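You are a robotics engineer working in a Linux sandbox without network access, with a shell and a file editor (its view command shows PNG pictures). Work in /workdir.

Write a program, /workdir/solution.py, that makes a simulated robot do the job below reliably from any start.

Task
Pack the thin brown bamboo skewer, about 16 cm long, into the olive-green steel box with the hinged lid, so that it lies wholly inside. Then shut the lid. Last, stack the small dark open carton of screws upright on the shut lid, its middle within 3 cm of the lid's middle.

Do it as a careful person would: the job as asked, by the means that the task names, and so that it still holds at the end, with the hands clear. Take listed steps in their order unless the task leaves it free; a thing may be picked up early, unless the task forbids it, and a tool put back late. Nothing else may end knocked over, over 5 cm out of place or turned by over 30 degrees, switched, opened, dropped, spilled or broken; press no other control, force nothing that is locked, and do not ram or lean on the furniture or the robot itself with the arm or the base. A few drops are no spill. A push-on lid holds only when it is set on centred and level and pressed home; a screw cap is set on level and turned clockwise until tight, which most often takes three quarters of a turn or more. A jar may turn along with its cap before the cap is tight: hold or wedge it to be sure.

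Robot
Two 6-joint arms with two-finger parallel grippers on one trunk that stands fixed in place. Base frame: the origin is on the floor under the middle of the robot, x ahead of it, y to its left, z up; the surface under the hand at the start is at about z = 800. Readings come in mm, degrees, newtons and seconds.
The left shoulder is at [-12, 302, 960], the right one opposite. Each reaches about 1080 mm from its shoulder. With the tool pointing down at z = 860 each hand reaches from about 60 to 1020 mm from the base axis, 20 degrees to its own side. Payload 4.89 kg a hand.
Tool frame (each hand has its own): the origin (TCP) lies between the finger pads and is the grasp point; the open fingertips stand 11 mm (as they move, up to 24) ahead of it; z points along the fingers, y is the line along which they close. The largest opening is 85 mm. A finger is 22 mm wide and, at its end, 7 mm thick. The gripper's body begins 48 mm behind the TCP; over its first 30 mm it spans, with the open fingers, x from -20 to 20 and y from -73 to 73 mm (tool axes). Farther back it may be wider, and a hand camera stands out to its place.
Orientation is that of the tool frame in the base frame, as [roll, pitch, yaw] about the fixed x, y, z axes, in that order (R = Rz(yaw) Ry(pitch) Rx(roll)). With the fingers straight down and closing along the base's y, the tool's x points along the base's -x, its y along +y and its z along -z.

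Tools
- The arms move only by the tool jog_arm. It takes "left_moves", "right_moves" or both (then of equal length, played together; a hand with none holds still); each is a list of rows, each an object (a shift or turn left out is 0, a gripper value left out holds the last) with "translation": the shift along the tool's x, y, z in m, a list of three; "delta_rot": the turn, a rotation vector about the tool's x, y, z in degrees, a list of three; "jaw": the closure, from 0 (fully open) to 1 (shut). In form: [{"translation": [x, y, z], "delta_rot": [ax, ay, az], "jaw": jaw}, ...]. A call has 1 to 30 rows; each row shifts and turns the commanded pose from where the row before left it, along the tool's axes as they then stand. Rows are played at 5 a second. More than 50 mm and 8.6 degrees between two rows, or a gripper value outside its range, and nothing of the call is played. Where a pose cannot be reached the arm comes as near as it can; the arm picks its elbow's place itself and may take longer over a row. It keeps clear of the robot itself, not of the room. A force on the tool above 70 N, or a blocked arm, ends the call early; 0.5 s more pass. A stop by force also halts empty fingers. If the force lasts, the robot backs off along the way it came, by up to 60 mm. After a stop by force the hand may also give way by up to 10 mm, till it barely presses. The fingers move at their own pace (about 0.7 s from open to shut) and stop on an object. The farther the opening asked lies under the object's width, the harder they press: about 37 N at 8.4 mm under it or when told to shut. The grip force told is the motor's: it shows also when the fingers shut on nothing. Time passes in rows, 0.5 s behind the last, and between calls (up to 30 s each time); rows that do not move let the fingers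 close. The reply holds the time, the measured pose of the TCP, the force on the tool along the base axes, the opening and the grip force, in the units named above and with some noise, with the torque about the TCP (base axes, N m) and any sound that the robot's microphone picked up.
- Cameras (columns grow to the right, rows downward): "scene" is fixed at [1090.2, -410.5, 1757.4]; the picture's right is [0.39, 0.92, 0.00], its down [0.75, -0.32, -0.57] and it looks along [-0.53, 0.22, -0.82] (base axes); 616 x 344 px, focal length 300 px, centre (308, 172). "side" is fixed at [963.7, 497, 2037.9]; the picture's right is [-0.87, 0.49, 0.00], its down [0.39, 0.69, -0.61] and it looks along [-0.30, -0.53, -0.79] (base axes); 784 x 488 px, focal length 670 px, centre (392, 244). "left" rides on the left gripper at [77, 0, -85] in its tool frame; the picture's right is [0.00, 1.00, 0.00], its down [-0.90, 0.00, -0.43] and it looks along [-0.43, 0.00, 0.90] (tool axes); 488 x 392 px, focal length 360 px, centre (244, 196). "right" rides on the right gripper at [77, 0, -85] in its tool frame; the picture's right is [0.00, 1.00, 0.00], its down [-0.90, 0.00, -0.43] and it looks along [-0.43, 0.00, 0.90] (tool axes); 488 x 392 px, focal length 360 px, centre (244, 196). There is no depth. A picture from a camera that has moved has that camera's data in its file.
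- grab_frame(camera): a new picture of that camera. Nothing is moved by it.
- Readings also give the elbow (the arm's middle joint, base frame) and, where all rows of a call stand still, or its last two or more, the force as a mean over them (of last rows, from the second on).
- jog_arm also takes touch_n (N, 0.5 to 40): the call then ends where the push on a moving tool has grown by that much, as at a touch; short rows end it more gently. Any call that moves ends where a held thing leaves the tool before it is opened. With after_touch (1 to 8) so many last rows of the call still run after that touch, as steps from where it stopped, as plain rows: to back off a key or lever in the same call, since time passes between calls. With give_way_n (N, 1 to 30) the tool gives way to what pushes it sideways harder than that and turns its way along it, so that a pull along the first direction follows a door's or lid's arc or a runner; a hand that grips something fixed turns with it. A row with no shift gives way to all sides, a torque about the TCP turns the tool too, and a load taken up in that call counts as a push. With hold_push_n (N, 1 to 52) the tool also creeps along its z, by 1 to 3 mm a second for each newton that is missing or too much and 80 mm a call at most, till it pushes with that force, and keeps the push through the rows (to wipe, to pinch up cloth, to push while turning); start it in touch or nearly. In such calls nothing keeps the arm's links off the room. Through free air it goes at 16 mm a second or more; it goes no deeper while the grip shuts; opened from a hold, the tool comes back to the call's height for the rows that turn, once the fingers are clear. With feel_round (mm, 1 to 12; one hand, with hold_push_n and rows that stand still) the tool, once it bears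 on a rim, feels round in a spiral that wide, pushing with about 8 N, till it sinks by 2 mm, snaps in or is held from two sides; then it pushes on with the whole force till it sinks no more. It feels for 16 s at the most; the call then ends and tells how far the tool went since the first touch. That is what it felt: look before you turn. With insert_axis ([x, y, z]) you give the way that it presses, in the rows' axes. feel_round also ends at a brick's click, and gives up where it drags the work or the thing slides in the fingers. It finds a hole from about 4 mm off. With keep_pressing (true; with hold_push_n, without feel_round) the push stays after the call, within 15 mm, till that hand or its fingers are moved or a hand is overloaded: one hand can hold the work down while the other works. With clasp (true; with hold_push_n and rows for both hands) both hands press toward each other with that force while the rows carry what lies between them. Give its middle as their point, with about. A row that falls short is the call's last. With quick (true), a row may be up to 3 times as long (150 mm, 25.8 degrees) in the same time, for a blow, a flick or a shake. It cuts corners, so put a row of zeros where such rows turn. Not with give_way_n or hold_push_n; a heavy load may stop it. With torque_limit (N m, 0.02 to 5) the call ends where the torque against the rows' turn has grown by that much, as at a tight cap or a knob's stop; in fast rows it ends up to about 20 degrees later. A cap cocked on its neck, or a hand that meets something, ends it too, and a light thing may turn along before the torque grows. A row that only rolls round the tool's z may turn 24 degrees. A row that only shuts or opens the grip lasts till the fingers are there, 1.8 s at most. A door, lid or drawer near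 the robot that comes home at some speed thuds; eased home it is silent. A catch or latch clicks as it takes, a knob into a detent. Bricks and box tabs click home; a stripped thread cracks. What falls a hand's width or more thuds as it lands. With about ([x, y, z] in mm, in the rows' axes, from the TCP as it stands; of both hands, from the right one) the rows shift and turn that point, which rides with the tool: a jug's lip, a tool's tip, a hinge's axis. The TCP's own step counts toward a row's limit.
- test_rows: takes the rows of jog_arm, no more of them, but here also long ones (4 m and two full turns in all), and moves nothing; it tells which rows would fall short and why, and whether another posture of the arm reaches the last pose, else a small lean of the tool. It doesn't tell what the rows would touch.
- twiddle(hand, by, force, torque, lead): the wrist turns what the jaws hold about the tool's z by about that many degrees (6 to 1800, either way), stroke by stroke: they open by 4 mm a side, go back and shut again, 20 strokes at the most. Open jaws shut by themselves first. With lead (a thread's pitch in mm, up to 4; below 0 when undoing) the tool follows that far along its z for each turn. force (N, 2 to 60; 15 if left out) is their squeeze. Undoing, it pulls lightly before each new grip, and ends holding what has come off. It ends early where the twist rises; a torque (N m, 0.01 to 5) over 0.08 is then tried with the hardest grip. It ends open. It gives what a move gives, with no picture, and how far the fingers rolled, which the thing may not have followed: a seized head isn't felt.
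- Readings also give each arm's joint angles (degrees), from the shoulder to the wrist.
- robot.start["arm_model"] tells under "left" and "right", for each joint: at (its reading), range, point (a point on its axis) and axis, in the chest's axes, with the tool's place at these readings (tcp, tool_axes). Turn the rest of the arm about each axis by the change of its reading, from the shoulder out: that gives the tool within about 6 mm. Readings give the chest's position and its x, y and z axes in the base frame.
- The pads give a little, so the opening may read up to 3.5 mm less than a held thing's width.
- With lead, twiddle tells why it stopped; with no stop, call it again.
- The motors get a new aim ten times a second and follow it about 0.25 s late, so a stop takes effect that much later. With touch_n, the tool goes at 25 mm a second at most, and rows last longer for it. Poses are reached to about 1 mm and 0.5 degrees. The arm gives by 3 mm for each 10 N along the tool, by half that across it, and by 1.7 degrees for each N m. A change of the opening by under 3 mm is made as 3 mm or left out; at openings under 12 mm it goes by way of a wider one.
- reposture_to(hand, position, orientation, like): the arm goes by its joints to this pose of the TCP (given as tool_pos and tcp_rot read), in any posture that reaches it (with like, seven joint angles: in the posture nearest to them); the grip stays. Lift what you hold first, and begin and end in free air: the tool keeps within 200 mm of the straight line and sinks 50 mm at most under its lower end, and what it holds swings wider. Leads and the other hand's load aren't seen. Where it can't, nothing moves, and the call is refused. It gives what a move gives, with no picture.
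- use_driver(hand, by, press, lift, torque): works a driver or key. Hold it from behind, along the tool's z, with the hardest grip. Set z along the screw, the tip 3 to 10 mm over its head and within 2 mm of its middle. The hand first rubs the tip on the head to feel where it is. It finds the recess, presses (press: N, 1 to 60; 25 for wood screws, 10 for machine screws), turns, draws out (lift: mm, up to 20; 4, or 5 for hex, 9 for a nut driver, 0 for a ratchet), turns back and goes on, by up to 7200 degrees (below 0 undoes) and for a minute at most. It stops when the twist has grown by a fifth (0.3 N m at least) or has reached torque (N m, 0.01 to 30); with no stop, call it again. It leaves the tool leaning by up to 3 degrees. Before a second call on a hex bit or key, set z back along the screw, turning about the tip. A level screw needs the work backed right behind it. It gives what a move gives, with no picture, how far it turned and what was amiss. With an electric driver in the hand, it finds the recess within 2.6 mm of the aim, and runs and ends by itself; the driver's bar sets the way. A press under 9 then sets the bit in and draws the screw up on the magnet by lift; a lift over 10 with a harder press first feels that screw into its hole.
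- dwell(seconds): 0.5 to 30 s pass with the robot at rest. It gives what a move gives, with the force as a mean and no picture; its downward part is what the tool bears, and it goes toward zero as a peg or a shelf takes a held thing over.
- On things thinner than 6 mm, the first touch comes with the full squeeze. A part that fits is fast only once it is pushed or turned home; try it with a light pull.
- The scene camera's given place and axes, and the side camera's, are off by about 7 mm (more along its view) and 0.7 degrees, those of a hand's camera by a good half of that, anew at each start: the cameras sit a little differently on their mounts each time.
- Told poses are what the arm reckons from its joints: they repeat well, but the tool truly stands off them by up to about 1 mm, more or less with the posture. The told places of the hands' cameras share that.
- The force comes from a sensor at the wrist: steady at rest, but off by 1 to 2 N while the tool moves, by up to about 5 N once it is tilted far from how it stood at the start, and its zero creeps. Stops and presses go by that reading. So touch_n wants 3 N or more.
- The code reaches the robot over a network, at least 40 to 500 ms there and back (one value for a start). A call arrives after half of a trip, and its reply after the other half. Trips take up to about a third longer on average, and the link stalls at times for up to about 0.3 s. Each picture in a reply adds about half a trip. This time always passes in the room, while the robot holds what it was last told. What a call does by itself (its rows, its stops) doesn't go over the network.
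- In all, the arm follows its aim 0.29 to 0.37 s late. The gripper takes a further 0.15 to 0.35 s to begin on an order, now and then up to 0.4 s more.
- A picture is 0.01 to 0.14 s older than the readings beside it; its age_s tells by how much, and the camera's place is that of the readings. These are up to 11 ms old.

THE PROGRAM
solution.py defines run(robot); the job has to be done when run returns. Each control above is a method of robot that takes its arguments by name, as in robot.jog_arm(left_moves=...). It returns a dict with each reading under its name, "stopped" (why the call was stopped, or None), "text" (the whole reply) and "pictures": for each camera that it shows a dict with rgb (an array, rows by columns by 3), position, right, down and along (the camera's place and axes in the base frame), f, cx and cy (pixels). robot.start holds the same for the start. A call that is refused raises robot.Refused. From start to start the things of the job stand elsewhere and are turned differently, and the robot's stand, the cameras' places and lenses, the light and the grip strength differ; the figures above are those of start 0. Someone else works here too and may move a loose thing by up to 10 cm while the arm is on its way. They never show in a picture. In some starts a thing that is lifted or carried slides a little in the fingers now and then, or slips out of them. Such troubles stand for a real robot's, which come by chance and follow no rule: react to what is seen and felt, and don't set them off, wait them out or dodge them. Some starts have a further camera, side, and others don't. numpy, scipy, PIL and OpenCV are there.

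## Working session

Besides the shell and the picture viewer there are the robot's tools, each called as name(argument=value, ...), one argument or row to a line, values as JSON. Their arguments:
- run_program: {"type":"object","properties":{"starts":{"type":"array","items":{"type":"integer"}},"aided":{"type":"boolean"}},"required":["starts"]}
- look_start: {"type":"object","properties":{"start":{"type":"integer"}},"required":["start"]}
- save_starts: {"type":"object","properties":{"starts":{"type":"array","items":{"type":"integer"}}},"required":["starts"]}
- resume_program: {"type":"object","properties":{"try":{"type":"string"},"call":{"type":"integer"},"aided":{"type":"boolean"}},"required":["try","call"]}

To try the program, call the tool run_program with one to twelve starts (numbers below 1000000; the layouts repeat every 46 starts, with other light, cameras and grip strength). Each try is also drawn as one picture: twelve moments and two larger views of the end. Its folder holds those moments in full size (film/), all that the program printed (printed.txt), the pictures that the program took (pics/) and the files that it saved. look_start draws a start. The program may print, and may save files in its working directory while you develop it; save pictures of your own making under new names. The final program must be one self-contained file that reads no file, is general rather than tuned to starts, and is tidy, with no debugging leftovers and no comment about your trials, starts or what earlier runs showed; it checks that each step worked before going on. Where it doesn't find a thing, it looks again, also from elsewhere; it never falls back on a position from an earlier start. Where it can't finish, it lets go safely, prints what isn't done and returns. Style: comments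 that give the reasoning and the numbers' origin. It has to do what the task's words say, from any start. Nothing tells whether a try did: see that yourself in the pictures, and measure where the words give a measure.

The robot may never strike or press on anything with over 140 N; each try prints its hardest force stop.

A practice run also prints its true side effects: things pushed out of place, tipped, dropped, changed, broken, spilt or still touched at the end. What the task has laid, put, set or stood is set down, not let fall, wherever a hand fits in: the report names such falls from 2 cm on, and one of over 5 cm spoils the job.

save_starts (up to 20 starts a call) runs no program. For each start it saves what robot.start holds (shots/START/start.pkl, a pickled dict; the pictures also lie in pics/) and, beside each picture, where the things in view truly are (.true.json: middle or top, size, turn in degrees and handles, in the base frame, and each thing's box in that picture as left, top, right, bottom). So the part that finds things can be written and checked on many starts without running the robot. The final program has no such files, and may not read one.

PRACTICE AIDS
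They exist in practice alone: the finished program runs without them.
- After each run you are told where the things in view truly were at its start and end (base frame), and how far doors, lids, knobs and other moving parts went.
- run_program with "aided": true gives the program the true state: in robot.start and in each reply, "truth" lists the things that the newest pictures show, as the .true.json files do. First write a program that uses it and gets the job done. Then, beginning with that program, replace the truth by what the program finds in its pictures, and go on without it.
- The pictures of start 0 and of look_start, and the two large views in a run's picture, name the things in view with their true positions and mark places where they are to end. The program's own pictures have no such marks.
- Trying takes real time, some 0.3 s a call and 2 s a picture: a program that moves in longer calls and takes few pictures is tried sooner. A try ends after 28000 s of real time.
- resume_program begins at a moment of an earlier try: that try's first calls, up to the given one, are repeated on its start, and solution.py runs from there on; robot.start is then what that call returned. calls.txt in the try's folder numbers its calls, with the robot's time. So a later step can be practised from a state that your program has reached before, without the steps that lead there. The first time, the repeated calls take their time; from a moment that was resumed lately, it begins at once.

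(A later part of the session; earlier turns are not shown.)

View /workdir/out/m.png

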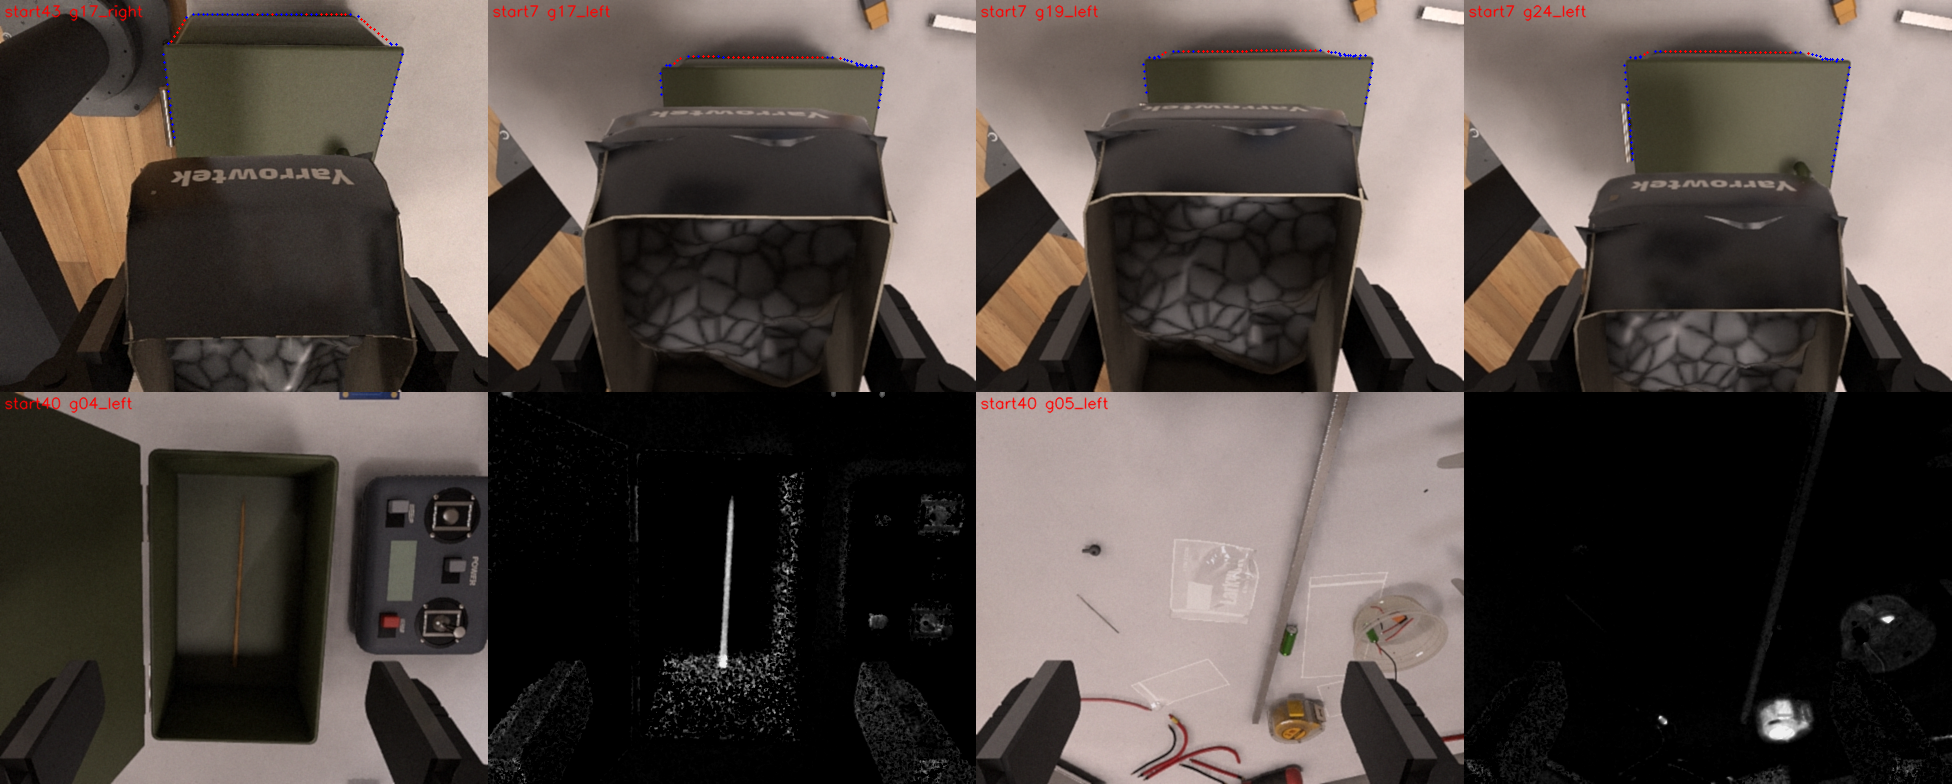

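```bash
cd /workdir/dev; wc -l parts/*; cat parts/00_head.py; cat parts/10_see.py
```

```text
  140 parts/00_head.py
  353 parts/10_see.py
  156 parts/20_arm.py
   98 parts/30_hand.py
  605 parts/40_job.py
 1352 total
"""Pack the bamboo skewer into the olive steel box, shut the lid, stack the carton of screws on it.

Units are mm, degrees and newtons, in the robot's base frame unless said otherwise.
The file goes from geometry over seeing, arm model and planning to the job itself.
"""
import itertools
from typing import NamedTuple

import cv2
import numpy as np
from scipy.spatial.distance import cdist
from scipy.spatial.transform import Rotation

# ----------------------------------------------------------------------------- shapes
X, Y, Z = np.eye(3)
TABLE_Z = 800.0            # given to within a little; every set-down ends by touch
REACH = ((250, 1100), (-750, 750))   # x and y range of the bench that the arms can serve

SKEWER_LENGTH, SKEWER_RADIUS = 154.0, 2.0

# Box frame: origin on the table under its middle, x along it, y toward the hinge.
BOX_HALF = np.array([100.0, 60.0, 42.5])
BOX_WALL, BOX_FLOOR = 3.0, 4.0
HINGE = np.array([0.0, 63.0, 86.0])
# Lid frame: origin on the hinge, the box's axes when shut. Open, it rests 105 degrees up.
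LID_OPEN = 105.0
LID_MIDDLE, LID_HALF = np.array([0.0, -63.0, 2.5]), np.array([102.0, 62.0, 2.5])
LID_TOP = 91.0             # height of the shut lid's face over the table
OPEN_HEIGHT = 210.0        # of the open lid's edge
BAR = np.array([0.0, -103.0, 32.5])   # middle of the handle's bar
BAR_HALF_LENGTH, BAR_RADIUS = 48.0, 4.0

# The carton is widest half way up; above that it tapers to a pale cut rim.
CARTON_HALF = np.array([56.0, 36.0, 26.0])
RIM_HALF = np.array([47.0, 28.0])
RIM = np.array([(x * RIM_HALF[0], y * RIM_HALF[1], 55.0) for x in (-1, 1) for y in (-1, 1)])

FULL_OPENING = 85.0
PAD_HALF_WIDTH, PAD_THICKNESS = 11.0, 7.0
CAMERA_AT, CAMERA_TILT = np.array([77.0, 0.0, -85.0]), 25.5     # the hand's camera in the tool frame

CLUTTER_Z = TABLE_Z + 110  # other loose things on the bench stay under this
LOOKOUT_X = 760.0          # farther out, lamps and the like may hang over the bench
TRAVEL_STEP = 36.0         # mm a row, that is 180 mm a second
TRAVEL_MARGIN = 25.0
RISE = 145.0               # lifts a thing from the bench over the clutter
TRIES = 6                  # for each of the three steps
SELF_MARGIN = 15.0         # the controller keeps an arm about this far from itself and the trunk,
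ARM_MARGIN = 65.0          # and this far from the other arm


def tip_length(opening):
    """How far the fingertips stand ahead of the TCP: they swing on 57 mm links, 11 to 24.6 mm."""
    return np.sqrt(57.15 ** 2 - (opening / 2 - 5.2) ** 2) - 32.3


# ----------------------------------------------------------------------------- geometry
def unit(v):
    return np.asarray(v, float) / np.linalg.norm(v)


def flat_distance(a, b):
    return np.linalg.norm((a - b)[:2])


def rot(axis, degrees):
    x, y, z = axis
    k = np.array([[0, -z, y], [z, 0, -x], [-y, x, 0]])
    a = np.radians(degrees)
    return np.eye(3) + np.sin(a) * k + (1 - np.cos(a)) * k @ k


def turn_between(a, b):
    """Rotation vector in degrees, about a's own axes, that turns a into b."""
    return Rotation.from_matrix(a.T @ b).as_rotvec(degrees=True)


def pointing_down(heading):
    """Tool axes with the fingers straight down and the tool's x (camera side) along heading."""
    x = unit([heading[0], heading[1], 0.0])
    return np.column_stack([x, np.cross(x, Z), -Z])


class Pose(NamedTuple):
    p: np.ndarray
    R: np.ndarray

    @classmethod
    def upright(cls, x, y, z, yaw):
        return cls(np.array([x, y, z], float), rot(Z, yaw))

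    @property
    def yaw(self):
        return np.degrees(np.arctan2(self.R[1, 0], self.R[0, 0]))

    def at(self, local):
        return np.asarray(local, float) @ self.R.T + self.p

    def local(self, points):
        return (np.asarray(points, float) - self.p) @ self.R

    def __matmul__(self, other):
        return Pose(self.at(other.p), self.R @ other.R)

    @property
    def inverse(self):
        return Pose(-self.p @ self.R, self.R.T)

    def turned(self, axis, degrees):
        return Pose(self.p, self.R @ rot(axis, degrees))

    def shifted(self, by):
        return Pose(self.p + by, self.R)

    def headed(self, yaw):
        """The same place and lean, turned about the vertical to this yaw."""
        return Pose(self.p, rot(Z, yaw - self.yaw) @ self.R)

    def toward(self, other, t):
        turn = Rotation.from_rotvec(turn_between(self.R, other.R) * t, degrees=True)
        return Pose(self.p + (other.p - self.p) * t, self.R @ turn.as_matrix())


def lattice(*axes):
    return np.array(list(itertools.product(*axes)), float)


def corners(middle, half):
    return middle + lattice((-1, 1), (-1, 1), (-1, 1)) * half


def lid_frame(box, angle):
    return Pose(box.at(HINGE), box.R @ rot(X, -angle))


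def spun(points, yaws):
    """The points turned about z by each of the yaws: an array yaws x points x 3."""
    return np.stack([points @ rot(Z, yaw).T for yaw in yaws])


# ----------------------------------------------------------------------------- seeing
def ramp(value, zero, one):
    return np.clip((value - zero) / (one - zero), 0, 1)


def bench_white(rgb):
    """Colour of the white bench in this picture: the brighter half of its nearly grey pixels."""
    px = rgb[::4, ::4].reshape(-1, 3) + 1.0
    grey = px[(px.max(1) < 1.45 * px.min(1)) & (px.mean(1) > 60)]
    if len(grey) < 100:
        return np.full(3, 190.0)
    return np.median(grey[grey.mean(1) >= np.median(grey.mean(1))], axis=0)


class View:
    """One picture with its camera, and maps of the colours that matter."""

    def __init__(self, picture, shift=np.zeros(3), blockers=()):
        """shift corrects the camera's place; blockers are convex solids in front of the lens."""
        self.camera = Pose(np.asarray(picture["position"], float) + shift,
                           np.column_stack([picture[k] for k in ("right", "down", "along")]))
        self.f, self.centre = picture["f"], np.array([picture["cx"], picture["cy"]]) - 0.5
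        rgb = cv2.GaussianBlur(np.asarray(picture["rgb"], np.float32), (0, 0), 0.7)
        # Dividing by the bench's white takes out exposure and colour cast.
        rgb = ((rgb + 4) / (bench_white(rgb) + 4)).astype(np.float32)
        self.light = np.ascontiguousarray(rgb[..., 1])
        red, blue = np.log(rgb[..., 0] / self.light), np.log(rgb[..., 2] / self.light)
        # In log ratios to green, (red, blue) is about (-0.04, -0.25) for the olive paint,
        # (0.25, -0.4) for bamboo and the wooden floor, and (0, 0) for all grey things.
        self.olive = (ramp(blue, -0.04, -0.14) * ramp(red, 0.12, 0.05) * ramp(red, -0.22, -0.14)
                      * ramp(self.light, 0.9, 0.75))
        self.brown = np.clip(np.minimum(red, -0.8 * blue), 0, 0.3)
        self.dark = ramp(self.light, 0.8, 0.5)
        self.grey = ramp(np.hypot(red, blue), 0.2, 0.1)
        self.free = np.ones(self.light.shape, np.float32)
        for solid in blockers:
            self.mask(solid)

    def mask(self, solid):
        cv2.fillConvexPoly(self.free, cv2.convexHull(np.int32(self.project(solid))), 0)

    def project(self, points):
        c = self.camera.local(points)
        return self.centre + self.f * c[..., :2] / np.maximum(c[..., 2:], 1.0)

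    def pixels(self, image, uv):
        """Bilinear values of image at the pixel places uv; 0 outside the picture."""
        flat = np.clip(uv, -10, 10000).reshape(-1, 2).astype(np.float32)
        rows = np.resize(flat, (len(flat) // 1000 + 1, 1000, 2))    # remap wants a 2-d block
        values = cv2.remap(np.float32(image), rows, None, cv2.INTER_LINEAR)
        return values.ravel()[:len(flat)].reshape(uv.shape[:-1])

    def sample(self, image, points):
        return self.pixels(image, self.project(points))

    def sees(self, points):
        return self.sample(self.free, points) > 0.99

    def bare(self, points):
        """Whether all the points show as white bench, if need be in shadow."""
        return self.sample(self.free * self.grey * (self.light > 0.55), points).min() > 0.6


def outline(view, solids):
    """Points on the visible silhouette of the convex solids, and its outward picture normals."""
    flat = [view.project(s).astype(np.float32) for s in solids]
    hulls = [cv2.convexHull(uv, returnPoints=False).ravel() for uv in flat]
    points, normals = [np.zeros((0, 3))], [np.zeros((0, 2))]
    for k, (solid, uv, hull) in enumerate(zip(solids, flat, hulls)):
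        others = [flat[m][hulls[m]] for m in range(len(solids)) if m != k]
        for i, j in zip(hull, np.roll(hull, -1)):
            count = min(int(np.linalg.norm(uv[j] - uv[i]) / 5), 60)      # a point in 5 pixels
            if count < 2:
                continue
            normal = unit([uv[j, 1] - uv[i, 1], uv[i, 0] - uv[j, 0]])
            normal *= np.sign(normal @ (uv[i] - uv.mean(0)))
            edge = np.linspace(solid[i], solid[j], count + 2)[1:-1]
            beyond = view.project(edge) + 3 * normal
            keep = view.pixels(view.free, beyond) * view.pixels(view.free, beyond - 6 * normal) > 0.99
            for other in others:
                keep &= [cv2.pointPolygonTest(other, tuple(b), False) < 0 for b in beyond]
            points.append(edge[keep])
            normals.append(np.tile(normal, (keep.sum(), 1)))
    return np.vstack(points), np.vstack(normals)


def step_edge(view, image):
    """Edge measure: how much higher image is just inside the outline than just outside it."""
    return lambda uv, normals, gap: view.pixels(image, uv - gap * normals) - view.pixels(image, uv + gap * normals)


def rim_edge(view):
    """Edge measure: how much lighter it is on the outline, which may be a thin line, than inside it."""
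    def measure(uv, normals, gap):
        line = np.max([view.pixels(view.light, uv + k * (gap - 1) * normals) for k in (-1, -0.5, 0, 0.5, 1)], axis=0)
        return line - view.pixels(view.light, uv - (1.3 * gap + 2) * normals)
    return measure


def contrast(view, edge, points, normals, gap):
    """The edge measure at each point of an outline, taken gap pixels wide; 0 where it is hidden."""
    uv = view.project(points)
    seen = view.pixels(view.free, uv + gap * normals) * view.pixels(view.free, uv - gap * normals)
    return seen * edge(uv, normals, gap)


def fit_outline(view, edge, shape, pose, span, enough):
    """Slide and turn an upright thing by up to about span till its outline lies on edges.

    shape(pose) gives its convex solids; a contrast over enough counts no more. Returns the pose,
    and the contrast and place in the thing's frame of each point of the outline.
    """
    step = span / 4
    per_mm = view.f / max(view.camera.local(pose.p)[2], 50.0)
    for reach in (4, 2, 2, 2, 2, 2):
        points, normals = outline(view, shape(pose))
        if len(points) < 12:
            return pose, np.zeros(0), np.zeros((0, 3))
        gap = np.clip(0.8 * step * per_mm, 1.2, 8)       # wide enough to bridge a step of the search
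        ticks = np.arange(-reach, reach + 1) * step
        yaws = np.degrees(ticks / np.linalg.norm((points - pose.p)[:, :2], axis=1).max())
        shifts = lattice(ticks, ticks, [0])
        moved = spun(points - pose.p, yaws)[:, None] + (pose.p + shifts)[None, :, None]
        score = np.clip(contrast(view, edge, moved, normals, gap), -0.1, enough).mean(-1)
        i, j = np.unravel_index(score.argmax(), score.shape)
        pose = Pose(pose.p + shifts[j], rot(Z, yaws[i]) @ pose.R)
        step /= 2
    points, normals = outline(view, shape(pose))
    return pose, contrast(view, edge, points, normals, 1 + 1.6 * per_mm), pose.local(points)


def finger_solids(tool, opening):
    """All that the two fingers may hide from the hand's camera, with 4 mm to spare."""
    inner, tip = opening / 2 - 4, tip_length(opening) + 4
    pad = lattice((-PAD_HALF_WIDTH - 4, PAD_HALF_WIDTH + 4), (inner, inner + PAD_THICKNESS + 12), (tip - 25, tip))
    finger = np.vstack([pad, lattice((-20, 20), (inner - 12, 75), (-45,))])
    return [tool.at(finger * [1, sign, 1]) for sign in (-1, 1)]


def camera_shift(picture, tool, opening):
    """Error of the hand camera's told place, in tool axes, from where the open finger pads show.

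    The mount is off by some 4 mm, as much as the play of the grasps. Returns the shift and the
    share of the pads' outline that was found.
    """
    view = View(picture)
    # Three edges of each pad stand out against the background: across the tip, along the tip and
    # down the far side. The tip is rounded, so it shows about 2 mm short.
    half, tip = opening / 2, tip_length(opening) - 2
    edges = [((9.5, half + 1.5, tip), (9.5, half + 5.5, tip), 10), ((7, half, tip), (-7, half, tip), 10),
             ((-PAD_HALF_WIDTH, half, tip - 3), (-PAD_HALF_WIDTH, half, tip - 26), 14)]
    points, normals = [], []
    for (a, b, count), mirror in itertools.product(edges, ([1, -1, 1], [1, 1, 1])):
        points.append(tool.at(np.linspace(a, b, count) * mirror))
        (u0, v0), (u1, v1) = view.project(points[-1][[0, -1]])
        normals.append(np.tile(unit([v1 - v0, u0 - u1]) * np.sign(b[1] - a[1] or -1) * mirror[1], (count, 1)))
    points, normals = np.vstack(points), np.vstack(normals)
    edge, shift = step_edge(view, -view.light), np.zeros(3)
    # While the steps are coarse, any clear edge counts in full; the last ones climb to its steepest place.
    for step, reach, enough in ((1.5, 7, 0.25), (0.7, 2, 0.25), (0.35, 3, 1.0), (0.17, 3, 1.0)):
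        ticks = np.arange(-reach, reach + 1) * step
        shifts = shift + lattice(ticks, ticks, ticks)
        found = contrast(view, edge, points - (shifts @ tool.R.T)[:, None], normals, 1 + 2 * step)
        best = np.clip(found, -0.1, enough).mean(1).argmax()
        shift = shifts[best]
    return shift, np.mean(found[best] > 0.1)


def agreed(views, image_of, points):
    """Mean of image_of(view) at the points over the views that show them; 0 where none does."""
    seen = sum(v.sees(points).astype(float) for v in views)
    return sum(v.sample(image_of(v) * v.free, points) for v in views) / np.maximum(seen, 1)


def best_places(score_at, seeds, yaws, apart, least):
    """Up to four distinct poses that score_at(places, yaw) rates over least, best first."""
    score = np.array([score_at(seeds, yaw) for yaw in yaws]) if len(seeds) else np.zeros(0)
    found = []
    while len(found) < 4 and score.size and score.max() > least:
        i, j = np.unravel_index(score.argmax(), score.shape)
        found.append(Pose.upright(*seeds[j], yaws[i]))
        alike = np.cos(np.radians(yaws - yaws[i])) > np.cos(np.radians(apart[1]))
        score[np.outer(alike, np.linalg.norm(seeds - seeds[j], axis=1) < apart[0])] = 0
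    return found


def bench_grid(step, z):
    return lattice(np.arange(*REACH[0], step), np.arange(*REACH[1], step), [z])


def box_solids(box, angle):
    return [box.at(corners(Z * BOX_HALF[2], BOX_HALF)),
            lid_frame(box, angle).at(corners(LID_MIDDLE, LID_HALF))]


def guess_box(views, angle):
    """Rough poses of the box, best first: where its body and lid would be olive in all views."""
    body = lattice((-92, -46, 0, 46, 92), (-52, 0, 52), (8, 45, 80))
    plate = LID_MIDDLE + lattice((-92, -46, 0, 46, 92), (-52, -20, 20, 50), (0,))
    model = np.vstack([body, lid_frame(Pose(np.zeros(3), np.eye(3)), angle).at(plate)])
    grid = bench_grid(10, TABLE_Z)
    core = agreed(views, lambda v: v.olive, grid[:, None] + lattice((-25, 25), (-25, 25), (30, 60))).mean(1)
    seeds = grid[core > max(0.25, 0.6 * core.max())]

    def score_at(places, yaw):
        return agreed(views, lambda v: v.olive, places[:, None] + model @ rot(Z, yaw).T).mean(1)

    return best_places(score_at, seeds, np.arange(0, 360, 6), (150, 60), 0.3)


class BoxFit(NamedTuple):
    pose: Pose
    lid_angle: float
    support: float      # the share of the outline that shows as an edge


def fit_box(view, box, angle, span):
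    """Fit the box, known to about span, to a near view; its lid is shut or open as angle says."""
    # Olive parts it from the floor; darkness from the bench where glare washes the colour out.
    edge = step_edge(view, 0.6 * view.olive + 0.8 * np.clip(1 - view.light, 0, 0.7))

    def fit(lid_angle):
        pose, found, _ = fit_outline(view, edge, lambda pose: box_solids(pose, lid_angle), box, span, 0.5)
        return BoxFit(pose, lid_angle, np.mean(found > 0.25) if len(found) >= 30 else 0.0)

    plain = fit(angle)
    if not angle or not 0.4 < plain.support < 0.85:
        return plain
    # Near upright the hinge's friction holds the lid, so it needn't be at its stop.
    other = max(map(fit, LID_OPEN - np.arange(0, 17, 4)), key=lambda option: option.support)
    return other if other.support > plain.support + 0.15 else plain


def guess_carton(views, z=TABLE_Z):
    """Rough poses of dark grey things of the carton's size with bare bench round them, best first."""
    inside = lattice((-42, -14, 14, 42), (-22, 0, 22), (10, 40))
    around = np.vstack([lattice((-45, -15, 15, 45), (-50, 50), (0,)), lattice((-70, 70), (-25, 0, 25), (0,))])
    grid = bench_grid(8, z)
    core = agreed(views, lambda v: v.dark * v.grey, grid[:, None] + lattice((-12, 12), (-12, 12), (10, 40)))
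    seeds = grid[core.mean(1) > 0.55]

    def score_at(places, yaw):
        turned = rot(Z, yaw).T
        full = agreed(views, lambda v: v.dark * v.grey, places[:, None] + inside @ turned).mean(1)
        # The thing itself hides the bench behind it, so one view that shows it bare is enough.
        bare = np.max([v.sample(1 - v.dark * v.grey, places[:, None] + around @ turned) for v in views], axis=0)
        return full * bare.mean(1) ** 2

    return best_places(score_at, seeds, np.arange(0, 180, 15), (70, 180), 0.3)


def fit_carton(view, carton, span):
    """The carton's pose from its pale rim round the dark inside, and the share found of the worst side."""
    carton, found, local = fit_outline(view, rim_edge(view), lambda pose: [pose.at(RIM)], carton, span, 0.35)
    # Just inside the rim it is dark all round, under half the bench's light. Ragged dark things have
    # edges everywhere too, but the bench shows through them.
    inside = lattice(np.arange(-44, 45, 2), np.arange(-25, 26, 2), [RIM[0, 2]])
    border = inside[np.any(np.abs(inside[:, :2]) > RIM_HALF - 5, axis=1)]
    if np.percentile(view.sample(view.light, carton.at(border)), 90) > 0.62:
        return carton, 0.0
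    sides = [sign * local[:, k] > RIM_HALF[k] - 0.1 for k in (0, 1) for sign in (-1, 1)]
    return carton, min(np.mean(found[side] > 0.08) if side.sum() >= 4 else 0.0 for side in sides)


class Stick(NamedTuple):
    """A straight brown stretch: its two ends, and for each whether it was seen to end there."""
    ends: np.ndarray
    closed: tuple

    @property
    def length(self):
        return np.linalg.norm(self.ends[1] - self.ends[0])

    @property
    def middle(self):
        return self.ends.mean(0)

    @property
    def direction(self):
        return unit(self.ends[1] - self.ends[0])

    @property
    def pose(self):
        """Its frame on the bench."""
        return Pose.upright(*self.middle[:2], TABLE_Z, np.degrees(np.arctan2(*self.direction[1::-1])))


def trace_stick(view, start, direction, normal):
    """Follow a thin brown line that passes near start, in the plane with this normal."""
    along, across = np.arange(-200.0, 201.0), np.arange(-6, 6.1, 0.5)
    for _ in range(3):
        sideways = np.cross(normal, direction)
        strip = start + along[:, None, None] * direction + across[:, None] * sideways
        brown = view.sample(view.brown, strip)
        flank = np.maximum(brown[:, :3].mean(1), brown[:, -3:].mean(1))
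        ridge = np.maximum(brown - flank[:, None], 0)
        seen = view.sees(strip[:, 8:17]).all(1)
        height = ridge[:, 6:19].max(1) * seen
        level = np.percentile(height[np.abs(along) < 25], 75)
        if level < 0.04:
            return None
        # Glare may break the line for a few mm; longer gaps end it.
        on = cv2.morphologyEx(np.uint8(height > 0.35 * level)[:, None], cv2.MORPH_CLOSE, np.ones((9, 1))).ravel()
        runs = np.split(np.flatnonzero(on), np.flatnonzero(np.diff(np.flatnonzero(on)) > 1) + 1)
        run = max(runs, key=lambda r: np.sum(np.abs(along[r]) < 40))
        if len(run) < 25:
            return None
        weight = ridge[run] ** 2
        offset = weight @ across / (weight.sum(1) + 1e-9)
        slope, intercept = np.polyfit(along[run], offset, 1, w=height[run] + 1e-6)
        ends = np.array([start + s * direction + (intercept + slope * s) * sideways for s in along[run[[0, -1]]]])
        start, direction = ends.mean(0), unit(ends[1] - ends[0])
    if np.percentile(np.abs(offset - intercept - slope * along[run]), 85) > 1.2:
        return None                                        # bent like a wire
    if np.median(flank[run]) > 0.1:
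        return None                                        # a joint or grain of the wooden floor
    closed = (bool(seen[max(run[0] - 6, 0)]), bool(seen[min(run[-1] + 6, len(along) - 1)]))
    return Stick(ends, closed)


def find_sticks(view, z, centre, radius):
    """Thin straight brown lines at height z within radius of centre, the skewer's length first."""
    ticks = np.arange(-radius, radius, 1.5)
    plane = np.stack(np.broadcast_arrays(centre[0] + ticks[:, None], centre[1] + ticks, z), -1)
    brown = view.sample(view.brown * view.free, plane)
    # A top-hat 13 mm wide keeps thin lines and drops wide brown things such as the floor.
    thin = cv2.morphologyEx(brown, cv2.MORPH_TOPHAT, cv2.getStructuringElement(cv2.MORPH_ELLIPSE, (9, 9)))
    count, labels, stats, _ = cv2.connectedComponentsWithStats(np.uint8(thin > 0.05))
    sticks = []
    for k in range(1, count):
        if np.hypot(*stats[k, 2:4]) * 1.5 < 30:
            continue
        points = plane[labels == k]
        direction = np.linalg.svd(points - points.mean(0), full_matrices=False)[2][0]
        stick = trace_stick(view, points.mean(0), direction, Z)
        if stick and 50 < stick.length < SKEWER_LENGTH + 20:
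            sticks.append(stick)
    return sorted(sticks, key=lambda s: abs(s.length - SKEWER_LENGTH))


def held_skewer(view, tool, held):
    """The skewer's pose in the tool frame, corrected by where its end on the camera's side shows."""
    skewer = tool @ held
    direction = skewer.R[:, 0]
    fingers = skewer.at([held.inverse.p[0], 0, SKEWER_RADIUS])
    stick = trace_stick(view, fingers + 45 * direction, direction, skewer.R[:, 2])
    if stick is None:
        return held
    # 3 mm are added for a point that tapers out of sight. An end beyond the picture gives only a bound.
    slide = skewer.local(stick.ends[1])[0] + 3 - SKEWER_LENGTH / 2
    return held @ Pose.upright(slide if stick.closed[1] else max(slide, 0), 0, 0, 0)
```

```bash
cd /workdir/dev; cat parts/20_arm.py; cat parts/30_hand.py
```

```text
# ----------------------------------------------------------------------------- arm model
# Moving parts are rows of balls (x, y, z, radius); an obstacle is a function that gives the
# distance of points from it.
def beads(a, b, radius):
    count = int(1.5 * np.linalg.norm(np.subtract(b, a)) / radius) + 2
    return np.column_stack([np.linspace(a, b, count), np.full(count, radius)])


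def carried(balls, pose):
    return np.column_stack([pose.at(balls[:, :3]), balls[:, 3]])


def hand_balls(opening):
    """Palm, camera, cable block and finger linkages in the tool frame."""
    tip, half = tip_length(opening), opening / 2
    parts = [beads((0, 0, -88), (0, 0, -160), 38), beads((83, 0, -99), (45, 0, -130), 26),
             beads((-60, 0, -150), (-30, 0, -150), 25)]
    for x, sign in lattice((-7, 7), (-1, 1)):
        line = np.array([(x, half + 3, tip - 4), (x, half + 8, tip - 30), (x, half + 26, tip - 51),
                         (x, 55 + half / 6, -63 - half / 2)]) * [1, sign, 1]
        parts += [beads(a, b, 4.5) for a, b in zip(line, line[1:])]
    return np.vstack(parts)


def block(pose, middle, half):
    def distance(points):
        beyond = np.abs(pose.local(points) - middle) - half
        return np.linalg.norm(np.maximum(beyond, 0), axis=1) + np.minimum(beyond.max(1), 0)
    return distance


def cloud(balls):
    return lambda points: (cdist(points, balls[:, :3]) - balls[:, 3]).min(1)


def below(z):
    return lambda points: points[:, 2] - z


def lid_obstacles(box, angle):
    lid = lid_frame(box, angle)
    return [block(lid, LID_MIDDLE, LID_HALF),
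            block(lid, BAR - 14 * Z, [BAR_HALF_LENGTH, BAR_RADIUS, 14 + BAR_RADIUS])]   # bar and its legs


class Chain:
    """Kinematics of one arm, from the joint axes that the robot tells."""

    def __init__(self, start, side):
        model = start["arm_model"][side]
        chest = Pose(np.array(start["chest position"], float), np.array(start["chest axes"]).T)
        self.real = [i for i, (low, high) in enumerate(model["range"]) if high > low]
        self.home = np.array(model["at"])[self.real]
        self.points = chest.at(np.array(model["point"])[self.real])
        self.axes = [unit(chest.R @ model["axis"][i]) for i in self.real]
        axes = Rotation.from_matrix(chest.R @ np.array(model["tool_axes"]).T).as_matrix()
        self.tool, self.base = Pose(chest.at(model["tcp"]), axes), self.points[0]
        self.limits = np.array(model["range"])[self.real] + [6, -6]
        self.limits[1, 0] = -40      # leaning back farther, the elbow would come near the trunk
        self.limits[2, 0] = 16       # so bent, the elbow keeps more reach in hand than the model errs
        self.limits[4] = 30, 150     # the wrist stays well away from its singular postures

    def forward(self, joints):
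        """The tool's pose, and a point and the axis of each joint."""
        link, points, axes = Pose(np.zeros(3), np.eye(3)), [], []
        for point, axis, change in zip(self.points, self.axes, joints - self.home):
            points.append(link.at(point))
            axes.append(link.R @ axis)
            turn = rot(axis, change)
            link = Pose(link.at(point - turn @ point), link.R @ turn)
        return Pose(link.at(self.tool.p), link.R @ self.tool.R), np.array(points), np.array(axes)

    def solve(self, goal, near=None):
        """Joints for the goal, found on from near or else in the starting posture; None if out of reach."""
        joints = self.home.copy() if near is None else near.copy()
        if near is None:
            bearing = [np.degrees(np.arctan2(*(pose.p - self.base)[1::-1])) for pose in (self.tool, goal)]
            joints[0] += (bearing[1] - bearing[0]) * self.axes[0][2]
            tool, _, axes = self.forward(joints)
            joints[5] += tool.R @ turn_between(tool.R, goal.R) @ axes[5]
        for _ in range(25):
            tool, points, axes = self.forward(joints)
            # A radian counts as 200 mm, the length of the hand.
            error = np.r_[goal.p - tool.p, 200 * tool.R @ np.radians(turn_between(tool.R, goal.R))]
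            if np.abs(error).max() < 0.3:
                if near is None:
                    joints[5] = (joints[5] + 180) % 360 - 180
                return joints if np.all((joints > self.limits[:, 0]) & (joints < self.limits[:, 1])) else None
            jacobian = np.column_stack([np.cross(axes, tool.p - points), 200 * axes])
            step = np.degrees(jacobian @ np.linalg.solve(jacobian.T @ jacobian + 50 * np.eye(6), error))
            joints += step * min(1, 30 / np.abs(step).max())
            joints[2] = max(joints[2], 2)
        return None

    def balls(self, joints, hand):
        """Balls of the column and upper arm, of the forearm, and of the wrist with the given hand."""
        tool, points, axes = self.forward(joints)
        elbow = points[2] + axes[1] * ((points[1] - points[2]) @ axes[1])
        flange = points[5] - 100 * tool.R[:, 2]
        upper = [beads(self.base - 150 * Z, self.base, 65), beads(self.base, points[1], 62),
                 beads(points[1], elbow, 52), beads(elbow, points[2], 58)]
        wrist = [beads(points[3], points[4], 44), beads(points[4], flange, 44), beads(flange, points[5], 42)]
        return np.vstack(upper), beads(points[2], points[3], 42), np.vstack(wrist + [carried(hand, tool)])

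    def room(self, joints, hand, obstacles):
        """Distances of the arm, from its elbow on, from each of the obstacles and from itself."""
        upper, forearm, end = self.balls(joints, hand)
        moving = np.vstack([upper[-3:], forearm, end])
        return np.array([*((obstacle(moving[:, :3]) - moving[:, 3]).min() for obstacle in obstacles),
                         (cloud(upper)(end[:, :3]) - end[:, 3]).min() - SELF_MARGIN,
                         (cloud(forearm)(end[-len(hand):, :3]) - hand[:, 3]).min()])

    def can_follow(self, poses, hand, obstacles, margin, joints=None):
        """Whether the arm reaches the poses one after the other, with margin of room all the way."""
        for pose, least in zip(poses, np.broadcast_to(margin, (len(poses), len(obstacles) + 2))):
            joints = self.solve(pose, joints)
            if joints is None or np.any(self.room(joints, hand, obstacles) < least):
                return False
        return True

    def route(self, joints, start, goal, hand, obstacles):
        """A way through free air: straight, else over the top, drawn in to keep in reach. None if there is none."""
        end = self.solve(goal)
        if end is None:
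            return None
        # The way keeps TRAVEL_MARGIN from each obstacle. Where an end has less, it has to gain room as it
        # leaves that end sideways, since the arm cuts corners.
        ends = [(pose.p, self.room(q, hand, obstacles) - 4) for pose, q in ((start, joints), (goal, end))]
        gain = np.r_[np.full(len(obstacles), 0.15), 0, 0]
        # The hand turns the way round that it would if the joints ran straight, so the wrist never
        # winds past its stop. Its lean changes evenly, so what is level at both ends stays level.
        turns = [start.headed(0).toward(goal.headed(0), t).headed(self.forward(joints + t * (end - joints))[0].yaw).R
                 for t in np.linspace(0, 1, 13)[1:-1]]
        for height, inward in ((0, 0), (190, 0), (270, 0), (270, 90), (340, 0), (340, 170), (0, 170)):
            up, down = (self.lifted(pose, max(TABLE_Z + height - pose.p[2], 0), inward) for pose in (start, goal))
            across = [Pose(p, R) for p, R in zip(np.linspace(up.p, down.p, 13)[1:-1], turns)]
            path = spaced([start, up, *across, down, goal], TRAVEL_STEP)
            margins = [room + np.outer([flat_distance(pose.p, p) for pose in path], gain) for p, room in ends]
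            if self.can_follow(path, hand, obstacles, np.minimum(np.minimum(*margins), TRAVEL_MARGIN), joints):
                return path
        return None

    def lifted(self, pose, up, inward=0.0):
        return pose.shifted(up * Z + inward * unit((self.base - pose.p) * [1, 1, 0]))


def spaced(poses, step):
    """Evenly spaced poses along the given ones, without the first: at most step mm and 7 degrees apart."""
    lengths = [max(np.linalg.norm(b.p - a.p) / step, np.linalg.norm(turn_between(a.R, b.R)) / 7, 1e-6)
               for a, b in zip(poses, poses[1:])]
    marks = np.r_[0, np.cumsum(lengths)]
    places = np.interp(np.linspace(0, marks[-1], int(marks[-1]) + 2)[1:], marks, np.arange(len(poses)))
    legs = np.minimum(places.astype(int), len(poses) - 2)
    return [poses[leg].toward(poses[leg + 1], place - leg) for leg, place in zip(legs, places)]


# ----------------------------------------------------------------------------- moving
class Setback(Exception):
    """A step went wrong in a way that looking again and trying anew may mend."""


class Hand:
    """One arm with its gripper and camera. Moves start from the measured pose, so errors don't add up."""

    def __init__(self, robot, side):
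        self.robot, self.side = robot, side
        self.chain = Chain(robot.start, side)
        self.note(robot.start)
        self.load = None            # balls of what it holds, in the tool frame
        self.shifts, self.weights = [np.zeros(3)], [0.01]      # estimates of the camera's mounting error
        self.start_view = self.view_of(robot.start)

    def note(self, reply):
        read = {key: np.array(reply[f"{self.side}_{key}"], float)
                for key in ("tool_pos", "tcp_rot", "joint angles", "force", "grip_width")}
        self.pose = Pose(read["tool_pos"], Rotation.from_euler("xyz", read["tcp_rot"], degrees=True).as_matrix())
        self.joints, self.force = read["joint angles"][self.chain.real], read["force"]
        self.opening = float(read["grip_width"])

    def balls(self, opening=None):
        own = hand_balls(self.opening if opening is None else opening)
        return own if self.load is None else np.vstack([own, self.load])

    def view_of(self, reply):
        picture = reply["pictures"][self.side]
        if self.opening > FULL_OPENING - 2:
            shift, support = camera_shift(picture, self.pose, self.opening)
            self.shifts.append(shift)
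            self.weights.append(support ** 10)      # pads seen against something dark hardly count
        shift = np.average(self.shifts, axis=0, weights=self.weights)
        return View(picture, self.pose.R @ shift, finger_solids(self.pose, self.opening))

    def look(self):
        return self.view_of(self.robot.grab_frame(camera=self.side))

    def play(self, rows, **guard):
        """Play rows; returns why they were stopped, or None."""
        for first in range(0, len(rows), 30):
            try:
                reply = self.robot.jog_arm(**{f"{self.side}_moves": rows[first:first + 30]}, **guard)
            except self.robot.Refused as refusal:
                raise Setback(f"a move was refused ({refusal})") from refusal
            self.note(reply)
            if reply["stopped"] and "left the tool" in reply["stopped"]:
                raise Setback("what the hand held has slipped out")
            if reply["stopped"]:
                return reply["stopped"]
        return None

    def rows(self, poses):
        return [{"translation": (a.local(b.p) / 1000).tolist(), "delta_rot": turn_between(a.R, b.R).tolist()}
                for a, b in zip([self.pose, *poses], poses)]

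    def can_reach(self, poses):
        """The controller's own word on up to 30 poses; nothing moves."""
        return "would fall short" not in self.robot.test_rows(**{f"{self.side}_moves": self.rows(poses)})["text"]

    def follow(self, poses, opening=None, **guard):
        jaw = {} if opening is None else {"jaw": 1 - opening / FULL_OPENING}
        return self.play([{**row, **jaw} for row in self.rows(poses)], **guard)

    def go(self, poses, opening=None):
        """Follow the poses through free air and make sure that the last one is reached."""
        stopped = self.follow(poses, opening)
        if stopped or np.linalg.norm(self.pose.p - poses[-1].p) > 12:
            raise Setback(f"the {self.side} arm fell short of its goal ({stopped or 'out of reach'})")

    def line(self, *goals, step=20, opening=None):
        self.go(spaced([self.pose, *goals], step), opening)

    def probe(self, goal, touch=4, step=4.0):
        """Go straight toward goal; True if the hand touched something on the way."""
        return bool(self.follow(spaced([self.pose, goal], step), touch_n=touch))

    def bear_down(self, depth, push):
        """Lower the hand by up to depth, till it presses on something with push. True if it does."""
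        free, goal = self.force[2], self.pose.shifted(-depth * Z)
        for _ in range(4):
            if not self.probe(goal, 3):
                return False
            # At a touch the hand eases off again, and the sensor's noise may feign one.
            for _ in range(5):
                if self.force[2] - free > push:
                    return True
                self.follow([self.pose.shifted(-0.7 * Z)])
        return False

    def grip(self, opening):
        self.play([{"jaw": 1 - opening / FULL_OPENING}])

    def holds(self, width):
        return abs(self.opening - width) < 0.3 * width ** 0.5 + 1.5     # pads give, and card more so
```

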